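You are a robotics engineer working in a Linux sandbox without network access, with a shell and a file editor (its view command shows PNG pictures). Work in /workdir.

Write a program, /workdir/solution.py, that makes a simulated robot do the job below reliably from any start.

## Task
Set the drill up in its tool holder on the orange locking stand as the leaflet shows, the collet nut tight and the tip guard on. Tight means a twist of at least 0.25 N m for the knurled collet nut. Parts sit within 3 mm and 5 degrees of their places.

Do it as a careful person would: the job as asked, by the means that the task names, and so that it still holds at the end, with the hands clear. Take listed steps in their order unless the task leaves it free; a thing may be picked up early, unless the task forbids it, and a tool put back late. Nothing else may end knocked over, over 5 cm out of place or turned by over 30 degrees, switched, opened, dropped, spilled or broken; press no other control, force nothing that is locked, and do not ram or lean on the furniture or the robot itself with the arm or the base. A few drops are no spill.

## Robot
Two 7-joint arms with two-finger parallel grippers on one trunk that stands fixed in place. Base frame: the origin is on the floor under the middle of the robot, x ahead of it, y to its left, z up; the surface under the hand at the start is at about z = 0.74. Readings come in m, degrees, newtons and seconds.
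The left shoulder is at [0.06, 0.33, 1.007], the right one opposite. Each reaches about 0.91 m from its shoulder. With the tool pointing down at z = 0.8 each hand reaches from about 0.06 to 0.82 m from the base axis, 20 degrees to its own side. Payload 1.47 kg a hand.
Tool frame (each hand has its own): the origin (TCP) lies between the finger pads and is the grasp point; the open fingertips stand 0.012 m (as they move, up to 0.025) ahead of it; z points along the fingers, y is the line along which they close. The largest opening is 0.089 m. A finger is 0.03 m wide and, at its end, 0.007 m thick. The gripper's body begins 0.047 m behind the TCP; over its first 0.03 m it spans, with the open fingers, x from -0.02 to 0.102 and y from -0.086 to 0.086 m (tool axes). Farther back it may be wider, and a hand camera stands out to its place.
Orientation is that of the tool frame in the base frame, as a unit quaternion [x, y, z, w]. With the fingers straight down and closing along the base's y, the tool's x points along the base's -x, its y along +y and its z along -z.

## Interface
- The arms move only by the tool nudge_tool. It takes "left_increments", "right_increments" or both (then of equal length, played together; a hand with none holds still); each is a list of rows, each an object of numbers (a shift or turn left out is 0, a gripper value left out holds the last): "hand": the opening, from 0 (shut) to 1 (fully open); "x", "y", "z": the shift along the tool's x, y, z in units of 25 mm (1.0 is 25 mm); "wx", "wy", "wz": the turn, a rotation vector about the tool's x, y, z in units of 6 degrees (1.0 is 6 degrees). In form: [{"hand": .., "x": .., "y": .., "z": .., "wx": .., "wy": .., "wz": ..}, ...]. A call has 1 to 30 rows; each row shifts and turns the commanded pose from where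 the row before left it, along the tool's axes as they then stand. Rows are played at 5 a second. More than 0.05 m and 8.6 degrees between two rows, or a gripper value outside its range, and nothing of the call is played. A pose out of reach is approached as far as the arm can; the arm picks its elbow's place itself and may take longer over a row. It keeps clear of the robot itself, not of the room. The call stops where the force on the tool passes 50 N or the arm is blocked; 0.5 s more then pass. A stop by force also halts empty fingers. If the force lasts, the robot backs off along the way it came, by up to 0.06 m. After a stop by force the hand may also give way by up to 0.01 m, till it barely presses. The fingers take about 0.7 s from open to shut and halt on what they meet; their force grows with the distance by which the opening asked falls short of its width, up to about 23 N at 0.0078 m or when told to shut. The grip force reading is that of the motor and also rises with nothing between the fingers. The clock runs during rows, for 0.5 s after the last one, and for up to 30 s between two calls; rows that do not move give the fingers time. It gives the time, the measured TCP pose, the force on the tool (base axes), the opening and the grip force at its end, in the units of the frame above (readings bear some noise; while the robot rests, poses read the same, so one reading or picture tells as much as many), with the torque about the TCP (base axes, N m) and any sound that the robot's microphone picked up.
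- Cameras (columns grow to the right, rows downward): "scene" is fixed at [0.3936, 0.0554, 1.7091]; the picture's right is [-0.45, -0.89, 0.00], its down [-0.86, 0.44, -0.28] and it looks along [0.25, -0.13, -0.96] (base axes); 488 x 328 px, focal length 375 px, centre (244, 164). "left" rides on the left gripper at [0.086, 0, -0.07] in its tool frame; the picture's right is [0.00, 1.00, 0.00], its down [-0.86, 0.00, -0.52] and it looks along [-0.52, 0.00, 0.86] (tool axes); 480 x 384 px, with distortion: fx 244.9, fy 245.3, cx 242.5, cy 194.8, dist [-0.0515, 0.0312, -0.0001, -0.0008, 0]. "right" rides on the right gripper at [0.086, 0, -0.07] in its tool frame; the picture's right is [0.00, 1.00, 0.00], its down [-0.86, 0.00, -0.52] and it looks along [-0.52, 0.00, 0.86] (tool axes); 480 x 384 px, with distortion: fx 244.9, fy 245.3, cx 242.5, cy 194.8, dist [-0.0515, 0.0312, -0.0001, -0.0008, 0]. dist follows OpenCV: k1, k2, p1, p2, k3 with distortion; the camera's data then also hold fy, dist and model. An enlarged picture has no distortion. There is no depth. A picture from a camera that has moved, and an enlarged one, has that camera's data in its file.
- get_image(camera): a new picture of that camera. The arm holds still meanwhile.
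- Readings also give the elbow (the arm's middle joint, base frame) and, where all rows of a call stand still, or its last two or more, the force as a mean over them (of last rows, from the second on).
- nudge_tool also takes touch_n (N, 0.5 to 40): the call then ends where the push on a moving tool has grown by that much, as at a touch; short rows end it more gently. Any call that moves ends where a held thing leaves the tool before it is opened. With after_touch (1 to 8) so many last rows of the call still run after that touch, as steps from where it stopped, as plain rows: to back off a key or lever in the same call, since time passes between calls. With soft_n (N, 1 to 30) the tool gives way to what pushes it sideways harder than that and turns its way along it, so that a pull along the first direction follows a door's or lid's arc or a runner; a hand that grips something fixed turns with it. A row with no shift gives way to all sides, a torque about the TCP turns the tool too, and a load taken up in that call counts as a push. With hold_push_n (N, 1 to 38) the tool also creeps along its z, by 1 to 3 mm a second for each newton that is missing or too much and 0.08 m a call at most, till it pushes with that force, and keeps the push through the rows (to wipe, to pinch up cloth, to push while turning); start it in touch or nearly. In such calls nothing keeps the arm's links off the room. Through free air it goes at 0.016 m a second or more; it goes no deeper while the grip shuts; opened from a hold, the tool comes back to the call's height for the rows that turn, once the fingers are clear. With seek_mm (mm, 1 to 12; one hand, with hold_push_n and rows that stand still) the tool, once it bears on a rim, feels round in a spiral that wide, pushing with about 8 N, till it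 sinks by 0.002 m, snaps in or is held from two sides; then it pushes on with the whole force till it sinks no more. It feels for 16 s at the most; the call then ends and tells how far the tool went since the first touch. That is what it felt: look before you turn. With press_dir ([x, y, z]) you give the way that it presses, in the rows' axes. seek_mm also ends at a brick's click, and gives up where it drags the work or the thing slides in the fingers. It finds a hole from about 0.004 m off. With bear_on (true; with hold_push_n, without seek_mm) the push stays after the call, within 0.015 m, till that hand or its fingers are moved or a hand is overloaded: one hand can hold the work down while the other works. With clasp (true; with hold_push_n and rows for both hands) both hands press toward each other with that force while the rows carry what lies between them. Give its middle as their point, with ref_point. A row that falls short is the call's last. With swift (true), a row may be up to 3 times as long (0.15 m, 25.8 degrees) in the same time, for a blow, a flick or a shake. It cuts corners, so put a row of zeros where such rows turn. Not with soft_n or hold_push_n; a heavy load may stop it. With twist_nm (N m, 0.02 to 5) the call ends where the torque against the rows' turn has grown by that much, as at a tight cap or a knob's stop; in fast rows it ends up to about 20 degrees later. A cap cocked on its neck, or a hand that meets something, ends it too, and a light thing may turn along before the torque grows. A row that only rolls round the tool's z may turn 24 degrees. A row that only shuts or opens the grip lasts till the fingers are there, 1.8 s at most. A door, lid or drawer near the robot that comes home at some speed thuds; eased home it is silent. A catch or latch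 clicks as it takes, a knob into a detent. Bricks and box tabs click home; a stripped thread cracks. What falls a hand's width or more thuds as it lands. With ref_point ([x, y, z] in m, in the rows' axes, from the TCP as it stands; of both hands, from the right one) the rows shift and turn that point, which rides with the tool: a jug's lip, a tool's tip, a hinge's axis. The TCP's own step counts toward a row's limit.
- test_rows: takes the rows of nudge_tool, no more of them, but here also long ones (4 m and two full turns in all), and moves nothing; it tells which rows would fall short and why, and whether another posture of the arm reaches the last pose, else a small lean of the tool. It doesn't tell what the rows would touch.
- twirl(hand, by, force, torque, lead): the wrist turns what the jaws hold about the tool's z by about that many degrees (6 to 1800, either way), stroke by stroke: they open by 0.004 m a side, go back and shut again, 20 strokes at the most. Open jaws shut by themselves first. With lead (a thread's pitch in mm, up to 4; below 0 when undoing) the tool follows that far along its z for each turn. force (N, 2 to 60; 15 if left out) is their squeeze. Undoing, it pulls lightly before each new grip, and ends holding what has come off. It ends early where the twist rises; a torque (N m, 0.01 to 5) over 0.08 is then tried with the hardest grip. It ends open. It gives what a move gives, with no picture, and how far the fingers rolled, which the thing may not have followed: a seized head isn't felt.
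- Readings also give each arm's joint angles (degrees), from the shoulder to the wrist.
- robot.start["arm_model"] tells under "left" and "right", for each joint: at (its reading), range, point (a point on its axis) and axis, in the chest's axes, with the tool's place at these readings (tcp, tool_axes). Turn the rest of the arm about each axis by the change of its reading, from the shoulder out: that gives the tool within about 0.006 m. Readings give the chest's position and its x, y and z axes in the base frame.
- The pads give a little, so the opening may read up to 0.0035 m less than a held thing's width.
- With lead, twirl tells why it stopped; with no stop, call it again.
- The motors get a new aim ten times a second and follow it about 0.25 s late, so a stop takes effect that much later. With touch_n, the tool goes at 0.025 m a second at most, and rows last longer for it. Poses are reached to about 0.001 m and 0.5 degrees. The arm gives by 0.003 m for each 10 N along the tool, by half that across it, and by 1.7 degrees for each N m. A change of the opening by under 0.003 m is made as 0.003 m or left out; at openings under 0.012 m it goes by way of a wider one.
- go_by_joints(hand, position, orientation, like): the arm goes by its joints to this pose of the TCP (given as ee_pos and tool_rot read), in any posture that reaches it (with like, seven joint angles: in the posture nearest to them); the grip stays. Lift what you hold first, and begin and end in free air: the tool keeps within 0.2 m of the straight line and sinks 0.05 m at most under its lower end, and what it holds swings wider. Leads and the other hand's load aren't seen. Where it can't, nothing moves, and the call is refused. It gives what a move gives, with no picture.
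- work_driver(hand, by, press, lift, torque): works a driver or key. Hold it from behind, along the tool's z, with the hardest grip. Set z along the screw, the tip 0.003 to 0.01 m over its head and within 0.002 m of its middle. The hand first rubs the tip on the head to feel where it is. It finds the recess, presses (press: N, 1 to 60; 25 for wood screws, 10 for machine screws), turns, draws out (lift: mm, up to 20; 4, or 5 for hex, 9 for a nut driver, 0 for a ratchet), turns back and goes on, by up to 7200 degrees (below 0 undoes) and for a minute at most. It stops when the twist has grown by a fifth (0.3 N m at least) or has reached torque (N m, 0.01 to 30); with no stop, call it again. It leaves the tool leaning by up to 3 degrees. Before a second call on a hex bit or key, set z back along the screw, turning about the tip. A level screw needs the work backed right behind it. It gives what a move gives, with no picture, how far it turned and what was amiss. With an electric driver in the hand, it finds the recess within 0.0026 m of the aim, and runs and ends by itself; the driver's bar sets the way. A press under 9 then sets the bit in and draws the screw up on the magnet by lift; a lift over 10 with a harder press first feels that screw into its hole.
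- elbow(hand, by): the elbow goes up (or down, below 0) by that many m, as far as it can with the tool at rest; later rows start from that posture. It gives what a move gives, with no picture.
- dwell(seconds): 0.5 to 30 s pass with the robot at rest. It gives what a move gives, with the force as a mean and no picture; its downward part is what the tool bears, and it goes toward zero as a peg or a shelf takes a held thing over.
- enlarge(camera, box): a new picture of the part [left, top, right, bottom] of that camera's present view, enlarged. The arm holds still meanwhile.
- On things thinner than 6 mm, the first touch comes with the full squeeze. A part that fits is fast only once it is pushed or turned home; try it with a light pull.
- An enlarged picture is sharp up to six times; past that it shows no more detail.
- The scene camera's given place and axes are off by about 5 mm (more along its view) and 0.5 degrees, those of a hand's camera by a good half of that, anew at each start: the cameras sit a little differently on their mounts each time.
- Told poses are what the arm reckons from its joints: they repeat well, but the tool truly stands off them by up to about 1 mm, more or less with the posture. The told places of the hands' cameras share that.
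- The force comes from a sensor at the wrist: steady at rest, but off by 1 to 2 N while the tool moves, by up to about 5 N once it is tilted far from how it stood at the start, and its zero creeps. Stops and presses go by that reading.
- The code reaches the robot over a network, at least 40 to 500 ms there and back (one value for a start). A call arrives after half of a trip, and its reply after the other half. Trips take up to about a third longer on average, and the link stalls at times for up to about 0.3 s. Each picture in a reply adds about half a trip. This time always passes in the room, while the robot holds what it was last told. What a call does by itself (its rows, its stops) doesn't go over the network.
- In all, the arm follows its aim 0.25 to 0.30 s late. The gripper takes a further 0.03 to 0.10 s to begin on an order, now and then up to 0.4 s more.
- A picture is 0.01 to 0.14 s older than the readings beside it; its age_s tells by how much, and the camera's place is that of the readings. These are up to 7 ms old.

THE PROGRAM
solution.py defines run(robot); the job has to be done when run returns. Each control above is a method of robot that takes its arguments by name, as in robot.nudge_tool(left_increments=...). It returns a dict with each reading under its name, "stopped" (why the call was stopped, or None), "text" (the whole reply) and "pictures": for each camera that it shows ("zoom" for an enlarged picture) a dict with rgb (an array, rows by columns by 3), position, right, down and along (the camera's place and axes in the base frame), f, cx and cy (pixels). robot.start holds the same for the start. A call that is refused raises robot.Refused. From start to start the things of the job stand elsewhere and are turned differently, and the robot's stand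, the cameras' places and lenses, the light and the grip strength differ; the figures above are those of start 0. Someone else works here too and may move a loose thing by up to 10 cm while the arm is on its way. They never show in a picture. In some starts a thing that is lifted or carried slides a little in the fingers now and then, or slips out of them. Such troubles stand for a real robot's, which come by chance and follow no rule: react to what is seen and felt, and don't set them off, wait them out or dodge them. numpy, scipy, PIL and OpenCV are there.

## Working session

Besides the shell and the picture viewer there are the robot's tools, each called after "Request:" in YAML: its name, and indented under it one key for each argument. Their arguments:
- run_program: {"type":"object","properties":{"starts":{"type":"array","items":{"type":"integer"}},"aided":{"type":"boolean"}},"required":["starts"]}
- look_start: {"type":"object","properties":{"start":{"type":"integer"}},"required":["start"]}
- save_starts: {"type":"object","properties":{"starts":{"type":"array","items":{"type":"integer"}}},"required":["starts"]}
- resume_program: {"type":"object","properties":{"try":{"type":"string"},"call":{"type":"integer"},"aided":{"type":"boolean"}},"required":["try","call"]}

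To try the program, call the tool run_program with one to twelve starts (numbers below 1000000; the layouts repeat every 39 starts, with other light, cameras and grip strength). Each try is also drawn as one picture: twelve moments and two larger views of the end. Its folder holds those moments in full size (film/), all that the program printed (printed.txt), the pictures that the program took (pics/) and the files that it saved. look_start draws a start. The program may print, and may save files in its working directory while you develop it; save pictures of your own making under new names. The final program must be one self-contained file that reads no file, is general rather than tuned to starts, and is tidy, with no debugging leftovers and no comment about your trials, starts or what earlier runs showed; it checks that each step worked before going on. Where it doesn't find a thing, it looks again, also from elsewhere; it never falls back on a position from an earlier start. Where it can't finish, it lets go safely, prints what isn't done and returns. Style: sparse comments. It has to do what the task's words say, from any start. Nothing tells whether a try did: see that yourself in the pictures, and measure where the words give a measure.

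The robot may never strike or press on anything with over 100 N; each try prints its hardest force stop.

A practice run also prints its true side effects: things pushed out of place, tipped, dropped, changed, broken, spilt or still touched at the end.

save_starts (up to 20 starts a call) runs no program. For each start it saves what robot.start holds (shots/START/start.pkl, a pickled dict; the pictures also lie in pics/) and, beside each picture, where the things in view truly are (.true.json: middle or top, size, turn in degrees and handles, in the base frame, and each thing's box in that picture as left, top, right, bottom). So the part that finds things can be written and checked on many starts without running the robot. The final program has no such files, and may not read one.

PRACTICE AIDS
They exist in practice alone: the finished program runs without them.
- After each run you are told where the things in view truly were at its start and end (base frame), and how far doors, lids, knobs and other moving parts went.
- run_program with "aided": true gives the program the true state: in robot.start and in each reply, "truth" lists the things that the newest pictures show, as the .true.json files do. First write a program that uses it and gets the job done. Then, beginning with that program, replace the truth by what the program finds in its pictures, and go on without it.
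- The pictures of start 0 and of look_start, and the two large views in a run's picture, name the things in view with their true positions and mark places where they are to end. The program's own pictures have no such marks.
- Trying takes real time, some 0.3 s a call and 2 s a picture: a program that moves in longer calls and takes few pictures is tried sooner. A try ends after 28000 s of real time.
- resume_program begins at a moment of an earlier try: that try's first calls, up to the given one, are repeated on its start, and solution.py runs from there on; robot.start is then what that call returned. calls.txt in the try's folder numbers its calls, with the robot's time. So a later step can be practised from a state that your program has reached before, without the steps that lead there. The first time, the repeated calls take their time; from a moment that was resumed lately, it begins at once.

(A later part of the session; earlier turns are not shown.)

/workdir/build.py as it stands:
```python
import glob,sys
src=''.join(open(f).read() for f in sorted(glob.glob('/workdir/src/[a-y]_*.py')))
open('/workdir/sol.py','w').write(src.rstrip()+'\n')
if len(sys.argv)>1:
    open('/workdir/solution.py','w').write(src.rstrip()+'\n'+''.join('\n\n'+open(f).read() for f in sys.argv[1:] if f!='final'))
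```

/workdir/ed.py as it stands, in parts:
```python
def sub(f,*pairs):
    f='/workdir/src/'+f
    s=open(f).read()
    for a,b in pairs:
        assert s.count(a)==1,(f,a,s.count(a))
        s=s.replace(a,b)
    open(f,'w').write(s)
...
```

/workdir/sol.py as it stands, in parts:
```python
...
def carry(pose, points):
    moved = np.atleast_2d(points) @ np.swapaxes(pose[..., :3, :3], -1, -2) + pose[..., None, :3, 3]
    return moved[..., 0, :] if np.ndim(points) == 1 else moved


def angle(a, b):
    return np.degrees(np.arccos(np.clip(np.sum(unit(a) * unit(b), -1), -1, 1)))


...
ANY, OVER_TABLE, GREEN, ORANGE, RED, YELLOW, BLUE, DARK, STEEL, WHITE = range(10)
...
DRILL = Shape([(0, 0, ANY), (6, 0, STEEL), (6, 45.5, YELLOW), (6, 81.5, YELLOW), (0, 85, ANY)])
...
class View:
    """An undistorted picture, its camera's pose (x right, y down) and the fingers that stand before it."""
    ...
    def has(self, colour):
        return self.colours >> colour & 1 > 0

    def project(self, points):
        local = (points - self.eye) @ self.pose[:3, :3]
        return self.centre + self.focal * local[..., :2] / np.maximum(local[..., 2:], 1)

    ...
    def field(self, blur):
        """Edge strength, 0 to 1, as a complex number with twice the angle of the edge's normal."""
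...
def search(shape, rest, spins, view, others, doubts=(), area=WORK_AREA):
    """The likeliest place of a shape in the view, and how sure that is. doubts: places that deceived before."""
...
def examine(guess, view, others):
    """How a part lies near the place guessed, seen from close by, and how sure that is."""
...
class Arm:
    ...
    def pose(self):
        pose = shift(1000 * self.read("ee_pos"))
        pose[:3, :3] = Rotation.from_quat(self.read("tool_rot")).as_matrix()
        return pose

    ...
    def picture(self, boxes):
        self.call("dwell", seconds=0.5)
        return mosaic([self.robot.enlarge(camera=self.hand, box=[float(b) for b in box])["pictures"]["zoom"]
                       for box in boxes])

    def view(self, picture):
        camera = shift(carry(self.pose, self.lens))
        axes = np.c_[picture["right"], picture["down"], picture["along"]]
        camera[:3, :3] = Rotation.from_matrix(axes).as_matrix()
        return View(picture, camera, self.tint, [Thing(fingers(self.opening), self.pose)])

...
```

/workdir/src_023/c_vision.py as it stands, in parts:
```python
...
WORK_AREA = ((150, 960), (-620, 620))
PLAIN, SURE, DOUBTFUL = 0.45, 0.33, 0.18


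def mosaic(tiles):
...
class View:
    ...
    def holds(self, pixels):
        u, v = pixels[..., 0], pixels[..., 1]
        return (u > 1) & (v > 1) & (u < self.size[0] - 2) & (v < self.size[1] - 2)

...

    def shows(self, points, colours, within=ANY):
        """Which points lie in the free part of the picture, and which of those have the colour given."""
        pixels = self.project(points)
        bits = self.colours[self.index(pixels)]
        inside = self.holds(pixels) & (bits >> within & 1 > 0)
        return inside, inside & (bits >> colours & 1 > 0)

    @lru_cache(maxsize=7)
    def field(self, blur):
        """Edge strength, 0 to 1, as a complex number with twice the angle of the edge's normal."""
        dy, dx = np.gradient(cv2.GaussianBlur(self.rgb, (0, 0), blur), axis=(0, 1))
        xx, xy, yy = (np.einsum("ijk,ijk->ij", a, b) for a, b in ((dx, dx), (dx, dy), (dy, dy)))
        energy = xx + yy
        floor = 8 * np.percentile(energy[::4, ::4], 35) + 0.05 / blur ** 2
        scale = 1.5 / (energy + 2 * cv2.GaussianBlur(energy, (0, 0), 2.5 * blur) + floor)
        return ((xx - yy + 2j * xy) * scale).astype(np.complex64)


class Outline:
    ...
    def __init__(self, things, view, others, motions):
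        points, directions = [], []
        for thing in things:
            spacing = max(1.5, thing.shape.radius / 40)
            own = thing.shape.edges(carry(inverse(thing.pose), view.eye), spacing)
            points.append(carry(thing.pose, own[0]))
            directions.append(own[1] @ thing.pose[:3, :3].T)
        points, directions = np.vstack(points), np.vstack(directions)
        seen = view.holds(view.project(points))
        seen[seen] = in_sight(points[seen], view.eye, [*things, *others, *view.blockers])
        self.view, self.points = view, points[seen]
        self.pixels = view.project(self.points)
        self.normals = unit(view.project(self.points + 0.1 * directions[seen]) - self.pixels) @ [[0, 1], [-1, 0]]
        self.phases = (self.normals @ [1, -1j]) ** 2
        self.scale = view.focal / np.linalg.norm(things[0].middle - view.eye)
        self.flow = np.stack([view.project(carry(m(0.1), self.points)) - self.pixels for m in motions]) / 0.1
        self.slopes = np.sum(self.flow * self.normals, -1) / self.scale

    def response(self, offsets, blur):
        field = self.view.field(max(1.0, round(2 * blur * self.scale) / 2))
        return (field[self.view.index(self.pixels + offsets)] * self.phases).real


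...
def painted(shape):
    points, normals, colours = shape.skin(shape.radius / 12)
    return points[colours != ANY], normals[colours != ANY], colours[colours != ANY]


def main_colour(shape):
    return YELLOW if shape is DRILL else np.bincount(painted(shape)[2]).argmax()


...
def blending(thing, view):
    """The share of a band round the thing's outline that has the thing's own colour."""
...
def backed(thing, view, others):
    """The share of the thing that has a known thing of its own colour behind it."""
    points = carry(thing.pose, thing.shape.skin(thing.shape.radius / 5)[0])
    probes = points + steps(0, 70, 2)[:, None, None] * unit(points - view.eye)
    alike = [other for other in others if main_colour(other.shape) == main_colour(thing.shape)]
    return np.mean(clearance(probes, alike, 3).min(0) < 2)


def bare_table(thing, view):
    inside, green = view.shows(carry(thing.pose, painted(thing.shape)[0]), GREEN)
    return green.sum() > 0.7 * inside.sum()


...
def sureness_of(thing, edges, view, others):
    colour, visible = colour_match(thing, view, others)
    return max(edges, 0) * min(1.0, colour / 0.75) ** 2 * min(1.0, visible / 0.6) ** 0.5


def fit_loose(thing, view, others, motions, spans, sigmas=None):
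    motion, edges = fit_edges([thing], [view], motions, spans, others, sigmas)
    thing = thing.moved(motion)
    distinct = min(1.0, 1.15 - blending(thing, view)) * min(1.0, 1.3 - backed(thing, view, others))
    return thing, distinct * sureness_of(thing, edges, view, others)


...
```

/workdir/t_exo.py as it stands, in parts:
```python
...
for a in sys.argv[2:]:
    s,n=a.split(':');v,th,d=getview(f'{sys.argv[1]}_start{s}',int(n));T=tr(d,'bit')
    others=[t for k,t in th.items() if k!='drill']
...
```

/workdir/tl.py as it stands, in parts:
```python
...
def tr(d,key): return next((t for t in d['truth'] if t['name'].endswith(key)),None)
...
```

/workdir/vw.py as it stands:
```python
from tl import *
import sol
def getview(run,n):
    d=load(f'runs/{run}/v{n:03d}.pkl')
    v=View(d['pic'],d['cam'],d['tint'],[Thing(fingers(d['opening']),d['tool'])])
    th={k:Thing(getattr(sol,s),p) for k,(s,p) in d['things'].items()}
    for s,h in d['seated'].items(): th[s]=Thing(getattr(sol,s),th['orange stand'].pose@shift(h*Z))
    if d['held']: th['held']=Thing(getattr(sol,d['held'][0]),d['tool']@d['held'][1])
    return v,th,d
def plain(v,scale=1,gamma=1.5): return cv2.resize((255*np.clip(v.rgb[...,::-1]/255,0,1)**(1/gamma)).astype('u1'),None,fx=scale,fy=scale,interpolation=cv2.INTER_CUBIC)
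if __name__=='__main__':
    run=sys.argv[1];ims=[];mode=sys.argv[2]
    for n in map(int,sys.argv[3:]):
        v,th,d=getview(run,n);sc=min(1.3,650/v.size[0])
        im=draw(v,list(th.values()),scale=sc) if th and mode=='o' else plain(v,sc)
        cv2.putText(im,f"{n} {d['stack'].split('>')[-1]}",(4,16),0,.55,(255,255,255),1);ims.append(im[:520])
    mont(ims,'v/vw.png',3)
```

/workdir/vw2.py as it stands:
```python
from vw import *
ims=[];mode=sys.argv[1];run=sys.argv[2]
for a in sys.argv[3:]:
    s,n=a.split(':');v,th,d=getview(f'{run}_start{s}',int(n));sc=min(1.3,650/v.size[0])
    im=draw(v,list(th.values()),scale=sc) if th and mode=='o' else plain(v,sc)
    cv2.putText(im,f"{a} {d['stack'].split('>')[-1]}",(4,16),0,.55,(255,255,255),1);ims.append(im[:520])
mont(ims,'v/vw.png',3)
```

View /workdir/v/vw.png

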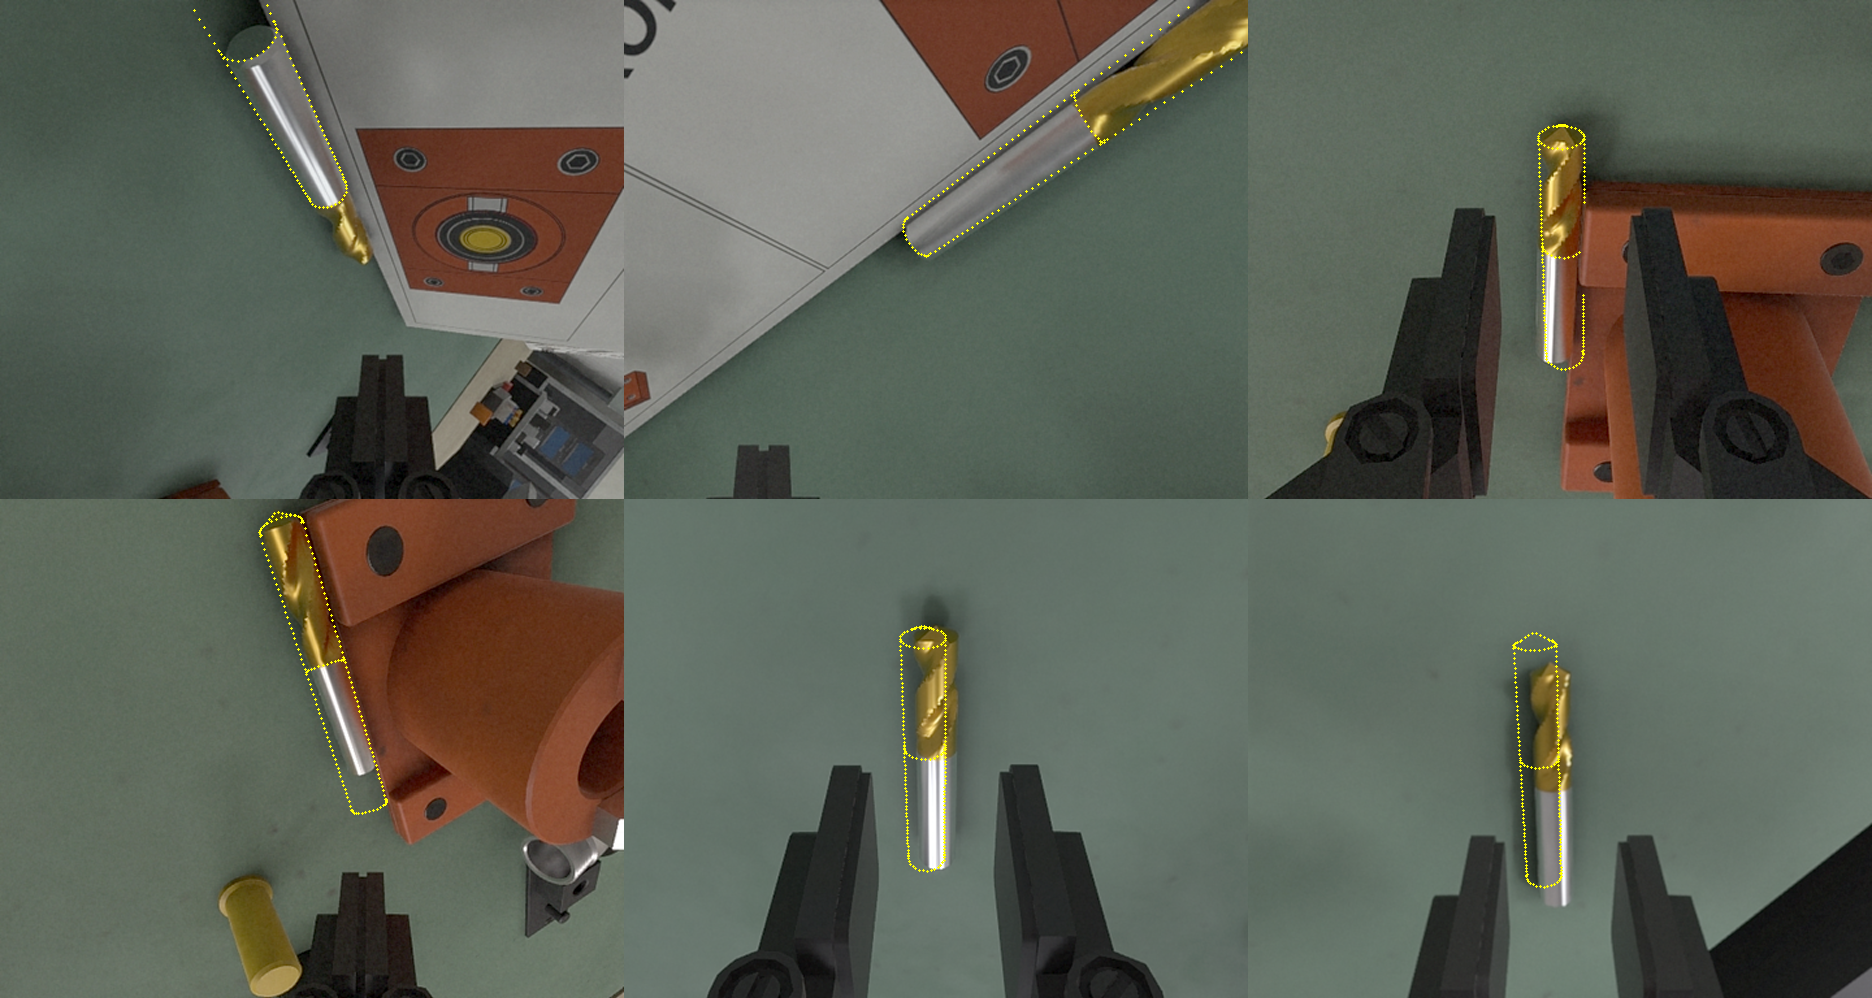

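```bash
cd /workdir; export OMP_NUM_THREADS=1 OPENBLAS_NUM_THREADS=1; cat > t_exb.py <<'E'
# benchmark of examine on recorded close looks: t_exb.py 0|1 KIND(s) tag [stride]
from vw import *
import re,os
KEY={"HOLDER":"holder","RING":"ring","COLLET":"collet","DRILL":"bit","NUT":"nut","GUARD":"guard"}
NAME={"HOLDER":"tool holder","RING":"marking ring","COLLET":"collet","DRILL":"drill","NUT":"collet nut","GUARD":"tip guard"}
def cases(kinds):
    out=[]
    for f in sorted(glob.glob('runs/0[12]*/log.txt')+glob.glob('runs/03*/log.txt')):
        run=f.split('/')[1]
        if run<'018': continue
        last=None;k=0
        for l in open(f):
            m=re.search(r'EXAMINE (\d+) (\w+) \[(.*?)\].*TRUTH err \[(.*?)\] tilt (\d+)',l)
            if not m: continue
            kind=m[2];est=np.array(m[3].split(),float);true=est-np.array(m[4].split(),float);tilt=int(m[5])
            usual=(tilt<3 and kind!='HOLDER')
            tag=kind+('u' if usual else '')
            if tag in kinds: out.append((run,int(m[1]),kind,true,tilt))
    return out
if __name__=='__main__':
    half=int(sys.argv[1]);C=cases(sys.argv[2].split(','));stride=int(sys.argv[4]) if len(sys.argv)>4 else 1
    with open(f'v/exb_{sys.argv[3]}_{half}.txt','w') as F:
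      for run,n,kind,true,tilt in C[::stride][half::2]:
        v,th,d=getview(run,n);T=tr(d,KEY[kind]);name=NAME[kind]
        if name not in th or T is None: continue
        if run.startswith('024'): th={k:t for k,t in th.items() if k not in d['seated']}
        others=[t for k,t in th.items() if k!=name];t=time.time()
        r,q=examine(th[name],v,others);e=r.middle-np.array(T['centre'])*1e3
        print(run,n,kind,'%.1f %.1f %.0f %.2f %.1f'%(np.linalg.norm(th[name].middle-true),np.linalg.norm(e),abs(angle(r.pose[:3,2],Z)-T['tilt']),q,time.time()-t),file=F,flush=True)
E
cat > exs.py <<'E'
import sys,numpy as np
R={}
for tag in sys.argv[1:]:
    if tag=='-v': continue
    rows=sorted([l.split() for h in (0,1) for l in open(f'v/exb_{tag}_{h}.txt')],key=lambda r:(r[0],int(r[1])))
    a=np.array([r[3:] for r in rows],float);near=a[:,0]<70;ok=(a[:,1]<3.5)&(a[:,2]<8);acc=a[:,3]>.297
    print(tag,'n',near.sum(),'right+accepted',(near&ok&acc).sum(),'right rejected',(near&ok&~acc).sum(),'wrong accepted',(near&~ok&acc).sum(),'wrong rejected',(near&~ok&~acc).sum(),'| far',(~near).sum(),'accepted',(~near&acc&~ok).sum(),'| med err %.2f q %.2f t %.1f'%(np.median(a[near&ok,1]),np.median(a[near&ok,3]),a[:,4].mean()))
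if '-v' in sys.argv:
    for r,n,o,c in zip(rows,near,ok,acc):
        if (n and not (o and c)) or (not n and c): print(*r)
E
cat > exb.sh <<'E'
#!/bin/bash
export OMP_NUM_THREADS=1 OPENBLAS_NUM_THREADS=1; python3 build.py; python3 t_exb.py 0 $@ & python3 t_exb.py 1 $@; wait
E
chmod +x exb.sh; time ./exb.sh DRILL base; python3 exs.py base -v
```

```text
base n 218 right+accepted 157 right rejected 4 wrong accepted 38 wrong rejected 19 | far 31 accepted 5 | med err 1.20 q 0.48 t 1.4
020_start156 94 DRILL 148.7 170.2 89 0.31 2.0
020_start156 148 DRILL 148.8 169.9 89 0.30 1.7
020_start169 86 DRILL 3.2 5.2 5 0.54 1.6
020_start170 59 DRILL 50.9 3.4 8 0.40 1.9
020_start170 68 DRILL 48.9 4.4 15 0.40 1.7
020_start170 77 DRILL 50.9 6.0 15 0.30 2.1
020_start170 95 DRILL 48.6 4.8 15 0.45 1.7
020_start170 104 DRILL 49.4 5.0 15 0.39 1.3
020_start170 113 DRILL 48.6 4.7 15 0.48 1.6
020_start170 140 DRILL 48.7 4.9 15 0.42 1.6
020_start170 203 DRILL 48.8 4.6 15 0.43 1.8
020_start170 212 DRILL 39.9 4.8 15 0.43 1.7
020_start170 248 DRILL 50.7 5.7 15 0.30 2.2
020_start170 257 DRILL 50.1 25.2 33 0.28 1.4
020_start172 111 DRILL 312.7 282.8 80 0.30 1.9
020_start172 129 DRILL 311.7 283.5 78 0.30 2.0
020_start175 60 DRILL 12.1 10.8 8 0.28 1.8
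020_start175 69 DRILL 2.9 16.7 16 0.19 1.4
021_start205 36 DRILL 45.6 12.4 2 0.44 1.0
024_start234 15 DRILL 0.7 2.3 0 0.25 2.0
024_start234 25 DRILL 0.9 4.6 4 0.33 2.0
024_start234 35 DRILL 0.7 2.3 0 0.25 1.9
024_start234 54 DRILL 0.8 5.0 4 0.32 2.0
024_start234 64 DRILL 0.6 2.2 0 0.24 1.9
024_start234 74 DRILL 1.1 3.5 0 0.11 1.9
024_start234 79 DRILL 1.1 3.7 0 0.13 1.4
024_start234 97 DRILL 0.6 14.4 23 0.24 1.5
024_start234 125 DRILL 0.3 14.8 23 0.18 1.5
024_start234 170 DRILL 2.4 14.3 19 0.21 1.9
024_start234 188 DRILL 0.1 11.8 18 0.22 1.9
024_start234 205 DRILL 18.3 3.0 0 0.18 1.7
024_start234 215 DRILL 0.1 10.7 17 0.23 2.0
024_start234 241 DRILL 1.1 14.0 23 0.21 1.7
024_start234 259 DRILL 48.4 47.9 16 0.01 1.2
024_start235 34 DRILL 1.4 32.6 0 0.34 1.3
024_start235 35 DRILL 32.6 10.5 0 0.39 1.5
024_start235 36 DRILL 10.5 11.0 14 0.51 1.5
024_start235 37 DRILL 11.0 9.6 14 0.48 1.4
024_start235 41 DRILL 1.6 40.5 0 0.63 1.2
024_start235 44 DRILL 1.6 36.9 6 0.39 1.4
024_start235 46 DRILL 2.3 40.7 0 0.64 1.4
024_start235 47 DRILL 40.7 10.0 15 0.54 0.7
024_start235 48 DRILL 10.0 12.7 15 0.49 0.6
024_start235 49 DRILL 12.7 5.1 0 0.62 1.2
024_start235 50 DRILL 5.1 40.3 0 0.65 1.4
024_start235 53 DRILL 1.5 40.8 0 0.63 1.1
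024_start236 13 DRILL 1.0 3.9 0 0.33 2.0
024_start236 29 DRILL 0.9 41.0 0 0.21 1.5
024_start237 19 DRILL 83.7 14.7 7 0.43 1.6
024_start237 20 DRILL 14.7 12.3 4 0.14 1.9
024_start237 36 DRILL 1.2 3.5 0 0.46 1.5
024_start247 19 DRILL 1.7 14.4 6 0.06 1.4
024_start247 29 DRILL 0.1 19.5 21 0.19 1.3
024_start247 39 DRILL 1.2 3.6 0 0.30 1.4
024_start249 6 DRILL 1.5 10.8 15 0.34 1.4
024_start249 7 DRILL 10.8 13.8 15 0.28 1.5
024_start249 16 DRILL 10.9 10.5 14 0.34 1.4
024_start249 17 DRILL 10.5 13.5 14 0.28 2.0
024_start249 26 DRILL 13.6 12.5 14 0.30 1.3
024_start249 36 DRILL 2.2 10.8 7 0.36 1.4
024_start253 9 DRILL 1.4 46.3 0 0.33 1.1
024_start253 10 DRILL 46.3 5.1 0 0.51 0.9
024_start253 11 DRILL 5.1 4.8 0 0.44 1.3
024_start253 19 DRILL 2.3 4.9 0 0.26 1.4
024_start253 28 DRILL 2.4 3.5 0 0.42 1.1
024_start253 55 DRILL 4.5 4.3 0 0.33 1.4
real	3m6.051s
user	5m55.898s
sys	0m2.530s
```

```bash
cd /workdir; export OMP_NUM_THREADS=1 OPENBLAS_NUM_THREADS=1; cat > t_fld.py <<'E'
from vw import *
ims=[]
for a in sys.argv[2:]:
    s,n=a.split(':');v,th,d=getview(f'{sys.argv[1]}_start{s}',int(n));T=tr(d,'bit')
    c=v.project(np.array(T['centre'])*1e3).astype(int);x0=int(np.clip(c[0]-110,0,260));y0=int(np.clip(c[1]-110,0,164))
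    cut=lambda im:cv2.resize(im[y0:y0+220,x0:x0+220],None,fx=1.4,fy=1.4)
    g=lambda f:cv2.cvtColor((np.clip(f,0,1)*255).astype('u1'),cv2.COLOR_GRAY2BGR)
    rgb=v.rgb;f0=abs(View.field.__wrapped__(v,1.0))
    logs=np.log(rgb+10);v.rgb=(logs-logs.mean(2,keepdims=True))*100;f1=abs(View.field.__wrapped__(v,1.0));v.rgb=rgb
    col=np.zeros(rgb.shape,'u1');col[v.has(GREEN)]=(0,120,0);col[v.has(STEEL)]=(200,200,200);col[v.has(YELLOW)]=(0,220,220)
    ims.append(np.vstack([cut(plain(v)),cut(g(f0)),cut(g(f1)),cut(col)]))
cv2.imwrite('v/vw.png',np.hstack(ims))
E
python3 t_fld.py 024 235:47 234:35 234:97 236:13 237:20 249:6
```

```text
(no output)
```

View /workdir/v/vw.png

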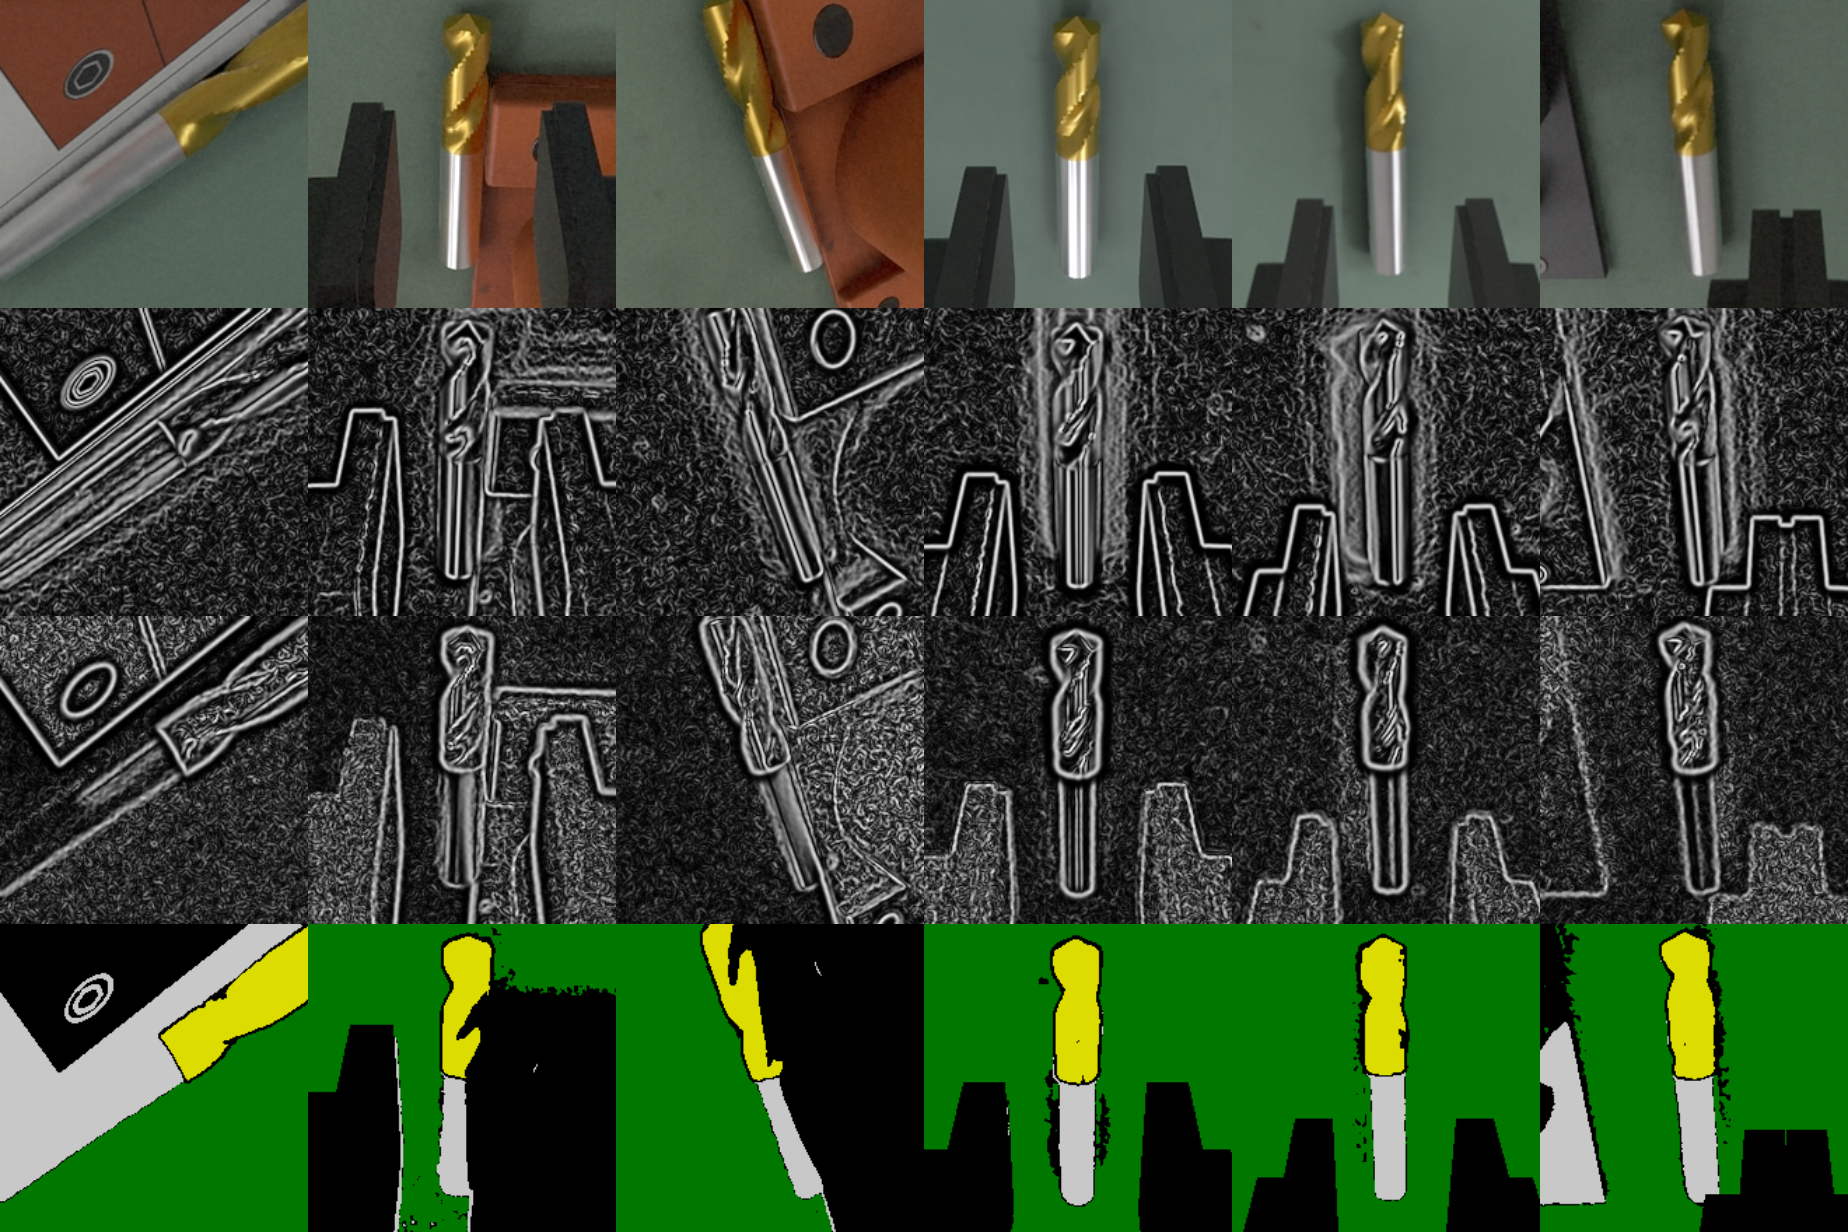

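```bash
cd /workdir; cat > /tmp/e.py <<'E'
from ed import *
sub('c_vision.py',
('''    @lru_cache(maxsize=7)
    def field(self, blur):
        """Edge strength, 0 to 1, as a complex number with twice the angle of the edge's normal."""
        dy, dx = np.gradient(cv2.GaussianBlur(self.rgb, (0, 0), blur), axis=(0, 1))
''','''    @lru_cache(maxsize=7)
    def field(self, blur, by_hue):
        """Edge strength, 0 to 1, as a complex number with twice the angle of the edge's normal."""
        image = cv2.GaussianBlur(self.rgb, (0, 0), blur)
        if by_hue:
            image = 100 * np.log(image + 10)
            image -= (1 - HUE) * image.mean(2, keepdims=True)
        dy, dx = np.gradient(image, axis=(0, 1))
'''),
('''        self.view, self.points = view, points[seen]
''','''        self.view, self.points = view, points[seen]
        self.by_hue = all(thing.shape is DRILL for thing in things)   # its glints outshine its outline
'''),
("self.view.field(max(1.0, round(2 * blur * self.scale) / 2))","self.view.field(max(1.0, round(2 * blur * self.scale) / 2), self.by_hue)"),
("PLAIN, SURE, DOUBTFUL = 0.45, 0.33, 0.18\n","PLAIN, SURE, DOUBTFUL = 0.45, 0.33, 0.18\nimport os; HUE = float(os.environ.get('HUE', 0))\n"))
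E
PYTHONPATH=. python3 /tmp/e.py; HUE=0 ./exb.sh DRILL h0; HUE=0.15 ./exb.sh DRILL h15; python3 exs.py base h15 h0 -v
```

```text
base n 218 right+accepted 157 right rejected 4 wrong accepted 38 wrong rejected 19 | far 31 accepted 5 | med err 1.20 q 0.48 t 1.4
h15 n 218 right+accepted 206 right rejected 1 wrong accepted 11 wrong rejected 0 | far 31 accepted 4 | med err 1.10 q 0.54 t 1.3
h0 n 218 right+accepted 198 right rejected 2 wrong accepted 12 wrong rejected 6 | far 31 accepted 5 | med err 1.05 q 0.49 t 1.2
020_start156 94 DRILL 148.7 170.6 89 0.30 1.3
020_start156 148 DRILL 148.8 170.4 89 0.30 1.3
020_start169 76 DRILL 49.4 4.7 5 0.46 0.8
020_start170 68 DRILL 48.9 4.7 15 0.43 1.3
020_start170 86 DRILL 177.5 171.1 105 0.30 1.4
020_start170 95 DRILL 48.6 5.1 15 0.44 1.3
020_start170 113 DRILL 48.6 5.0 15 0.47 1.2
020_start170 140 DRILL 48.7 5.2 15 0.44 1.2
020_start170 158 DRILL 177.9 169.9 105 0.30 1.4
020_start170 203 DRILL 48.8 4.7 15 0.47 1.1
020_start170 212 DRILL 39.9 4.7 15 0.49 1.3
021_start205 36 DRILL 45.6 13.8 0 0.28 1.2
024_start234 259 DRILL 48.4 2.2 0 0.22 1.1
024_start235 33 DRILL 3.2 43.3 0 0.47 0.9
024_start235 34 DRILL 1.4 35.6 0 0.28 1.3
024_start235 38 DRILL 9.6 43.6 0 0.42 0.9
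024_start235 41 DRILL 1.6 36.8 0 0.28 1.3
024_start235 44 DRILL 1.6 36.9 0 0.29 1.3
024_start235 46 DRILL 2.3 40.4 0 0.30 1.4
024_start235 48 DRILL 10.0 12.8 8 0.18 0.5
024_start235 49 DRILL 12.7 4.3 0 0.39 1.1
024_start235 52 DRILL 2.0 43.1 0 0.47 1.3
024_start235 53 DRILL 1.5 39.0 0 0.27 1.3
024_start237 19 DRILL 83.7 28.5 21 0.42 1.3
024_start251 6 DRILL 1.7 2.9 0 0.25 1.3
```

```bash
cd /workdir; python3 exs.py h15 -v; HUE=0.28 ./exb.sh DRILL h28;  python3 exs.py h28 -v
```

```text
h15 n 218 right+accepted 206 right rejected 1 wrong accepted 11 wrong rejected 0 | far 31 accepted 4 | med err 1.10 q 0.54 t 1.3
020_start156 94 DRILL 148.7 170.5 89 0.30 1.4
020_start156 148 DRILL 148.8 170.3 89 0.30 1.3
020_start170 59 DRILL 50.9 3.7 9 0.49 1.2
020_start170 68 DRILL 48.9 4.7 15 0.43 1.2
020_start170 95 DRILL 48.6 5.1 15 0.45 1.4
020_start170 113 DRILL 48.6 5.0 15 0.48 1.5
020_start170 140 DRILL 48.7 5.2 15 0.45 1.7
020_start170 158 DRILL 177.9 169.9 105 0.30 1.7
020_start170 203 DRILL 48.8 4.7 15 0.47 1.2
020_start170 212 DRILL 39.9 4.7 15 0.49 1.2
021_start205 36 DRILL 45.6 10.8 0 0.38 0.9
024_start234 259 DRILL 48.4 1.4 0 0.22 1.2
024_start235 46 DRILL 2.3 40.8 0 0.56 1.3
024_start235 49 DRILL 12.7 5.0 0 0.53 1.1
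024_start235 53 DRILL 1.5 40.8 0 0.58 1.0
024_start237 19 DRILL 83.7 23.8 18 0.47 1.3
h28 n 218 right+accepted 206 right rejected 1 wrong accepted 11 wrong rejected 0 | far 31 accepted 1 | med err 1.10 q 0.55 t 1.3
020_start170 68 DRILL 48.9 4.7 15 0.44 1.4
020_start170 95 DRILL 48.6 5.1 15 0.45 1.7
020_start170 113 DRILL 48.6 5.0 15 0.48 1.6
020_start170 140 DRILL 48.7 5.2 15 0.46 1.6
020_start170 203 DRILL 48.8 4.7 15 0.48 1.2
020_start170 212 DRILL 39.9 4.7 15 0.46 1.2
020_start170 248 DRILL 50.7 4.8 15 0.39 1.1
021_start205 36 DRILL 45.6 14.0 2 0.42 1.2
024_start234 259 DRILL 48.4 1.5 0 0.21 1.1
024_start235 46 DRILL 2.3 40.8 0 0.62 1.0
024_start235 49 DRILL 12.7 5.0 0 0.57 1.1
024_start235 53 DRILL 1.5 40.8 0 0.63 0.9
024_start237 19 DRILL 83.7 23.5 18 0.49 1.7
```

```bash
cd /workdir; cat > /tmp/e.py <<'E'
from ed import *
sub('c_vision.py',
("image -= (1 - HUE) * image.mean(2, keepdims=True)","image -= 0.75 * image.mean(2, keepdims=True)"),
("import os; HUE = float(os.environ.get('HUE', 0))\n","import os; ALL = int(os.environ.get('ALL', 0))\n"),
("self.by_hue = all(thing.shape is DRILL for thing in things) ","self.by_hue = ALL or all(thing.shape is DRILL for thing in things) "),
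('''def bare_table(''','''def framed(thing, view):
    """The share of the thing's main colour that falls within the picture."""
    points, _, colours = painted(thing.shape)
    return view.holds(view.project(carry(thing.pose, points[colours == main_colour(thing.shape)]))).mean()


def bare_table('''),
('''    distinct = min(1.0, 1.15 - blending(thing, view)) * min(1.0, 1.3 - backed(thing, view, others))
''','''    distinct = np.minimum([1.15 - blending(thing, view), 1.3 - backed(thing, view, others), 3 * framed(thing, view)], 1)
'''),
("return thing, distinct * sureness_of(","return thing, distinct.prod() * sureness_of("))
E
PYTHONPATH=. python3 /tmp/e.py; python3 build.py; python3 -c "
from t_exb import *
for k in ('GUARD','RING','COLLET','NUT','HOLDER'): print(k,len(cases([k])),len(cases([k+'u'])))
print(len(cases(['DRILLu'])))"; for k in GUARD RING,COLLET,NUT; do ALL=0 ./exb.sh $k a; ALL=1 ./exb.sh $k b;  python3 exs.py a -v; python3 exs.py b -v; done
```

```text
GUARD 41 53
RING 4 73
COLLET 24 60
NUT 6 61
HOLDER 75 0
86
a n 41 right+accepted 41 right rejected 0 wrong accepted 0 wrong rejected 0 | far 0 accepted 0 | med err 1.10 q 0.65 t 4.1
b n 41 right+accepted 40 right rejected 0 wrong accepted 1 wrong rejected 0 | far 0 accepted 0 | med err 1.10 q 0.57 t 4.3
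024_start251 32 GUARD 2.8 3.5 0 0.60 4.4
a n 30 right+accepted 23 right rejected 0 wrong accepted 6 wrong rejected 1 | far 4 accepted 0 | med err 1.10 q 0.53 t 5.3
020_start158 30 COLLET 0.7 55.3 82 0.30 5.1
020_start158 32 COLLET 2.9 1.5 180 0.31 4.3
020_start158 34 COLLET 0.3 53.7 82 0.28 7.9
020_start163 25 RING 2.2 0.8 180 0.71 0.1
020_start163 29 RING 8.4 1.2 139 0.72 4.6
020_start163 30 RING 1.2 1.2 139 0.75 4.8
020_start175 24 RING 1.4 0.7 180 0.72 0.1
b n 30 right+accepted 22 right rejected 1 wrong accepted 5 wrong rejected 2 | far 4 accepted 0 | med err 1.10 q 0.53 t 4.6
020_start158 30 COLLET 0.7 4.0 180 0.25 5.5
020_start158 32 COLLET 2.9 1.1 180 0.31 4.9
020_start158 34 COLLET 0.3 4.4 180 0.27 4.2
020_start163 25 RING 2.2 0.8 180 0.73 0.1
020_start163 29 RING 8.4 1.3 139 0.68 3.4
020_start163 30 RING 1.2 1.1 139 0.75 3.4
020_start172 39 COLLET 2.6 1.5 0 0.21 6.5
020_start175 24 RING 1.4 0.7 180 0.74 0.1
```

```bash
cd /workdir; export OMP_NUM_THREADS=1 OPENBLAS_NUM_THREADS=1; grep -E "EXAMINE|TROUBLE|DROP|HEIGHT_OF|PLAN " runs/020_start158/log.txt | sed -n 8,32p | cut -c1-200; python3 vw2.py p 020 158:30 158:32 158:34 172:39 158:22 158:23
```

```text
[60 t118] EXAMINE 9 HOLDER [747.4 155.7 762.2] ax [-42 -91   0] TRUTH err [-1.6 -1.3 -0.8] tilt 90 est 90.0 d [-0.9 -0.9  0. ] 0deg q0.46 0s
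[60 t118] PLAN tool holder left cost 9.2/3.6/1.4 lean 70 tip [ 7.5 -0.  17.3] tilt 22 open 58.0 0.0s
[88 t166] HEIGHT_OF 87.02972552856897
[102 t188] HEIGHT_OF 77.58750040981215
[102 t188] PLAN marking ring right cost 4.8/0.7/2.0 lean 0 tip [ 0. -0.  3.] tilt 0 open 57.5 1.3s
[108 t200] EXAMINE 15 RING [361.7 175.2 746. ] ax [  0   0 100] TRUTH err [0.7 1.2 0. ] tilt 0 est 0.0 d [-0.4  1.8  0. ] 0deg q0.74 0s
[108 t200] PLAN marking ring right cost 3.8/0.7/1.0 lean 0 tip [ 0. -0.  3.] tilt 0 open 57.5 0.1s
[113 t208] DROP marking ring from [361.8 174.6 814.4]
[115 t211] TROUBLE install>take practice drop of the marking ring
[118 t214] HEIGHT_OF None
[136 t224] PLAN marking ring right cost 4.4/0.7/1.6 lean 0 tip [ 0. -0.  3.] tilt 0 open 57.5 0.8s
[141 t233] EXAMINE 19 RING [361.4 174.9 746. ] ax [  0   0 100] TRUTH err [0.4 0.9 0. ] tilt 0 est 0.0 d [0.  1.5 0. ] 0deg q0.73 0s
[141 t233] PLAN marking ring right cost 3.8/0.7/1.0 lean 0 tip [ 0. -0.  3.] tilt 0 open 57.5 0.3s
[172 t277] HEIGHT_OF 97.51562339269219
[172 t277] PLAN collet left cost 10.5/5.1/1.8 lean 0 tip [ 0. -0. 24.] tilt 0 open 38.0 11.0s
[178 t296] EXAMINE 25 COLLET [665.  178.6 760. ] ax [  0   0 100] TRUTH err [-1.  -0.4  0. ] tilt 0 est 0.0 d [ 0.4 -0.7  0. ] 0deg q0.63 0s
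[178 t296] PLAN collet left cost 9.6/5.1/1.0 lean 0 tip [ 0. -0. 24.] tilt 0 open 38.0 0.3s
[183 t304] DROP collet from [664.  178.5 803.6]
[185 t307] TROUBLE install>take practice drop of the collet
[188 t309] HEIGHT_OF None
[206 t323] PLAN collet left cost 10.0/5.1/1.2 lean 0 tip [ 0. -0. 24.] tilt 0 open 38.0 18.6s
[211 t342] EXAMINE 29 COLLET [620.4 209.6 760. ] ax [   0    0 -100] TRUTH err [-0.6 -0.4  0. ] tilt 180 est 180.0 d [0. 0. 0.] 180deg q0.61 2s
[211 t342] PLAN none collet 2.4s
[211 t342] PLAN collet left cost 24.1/9.6/1.7 lean 135 tip [ 0.7 -0.  21.6] tilt 45 open 38.0 3.8s
[215 t353] EXAMINE 30 COLLET [612.8 155.5 755. ] ax [ 24 -96 -14] TRUTH err [ -8.2 -54.5  -5. ] tilt 180 est 98.2 d [ -7.6 -54.2  -5. ] 83deg q0.30 12s
```

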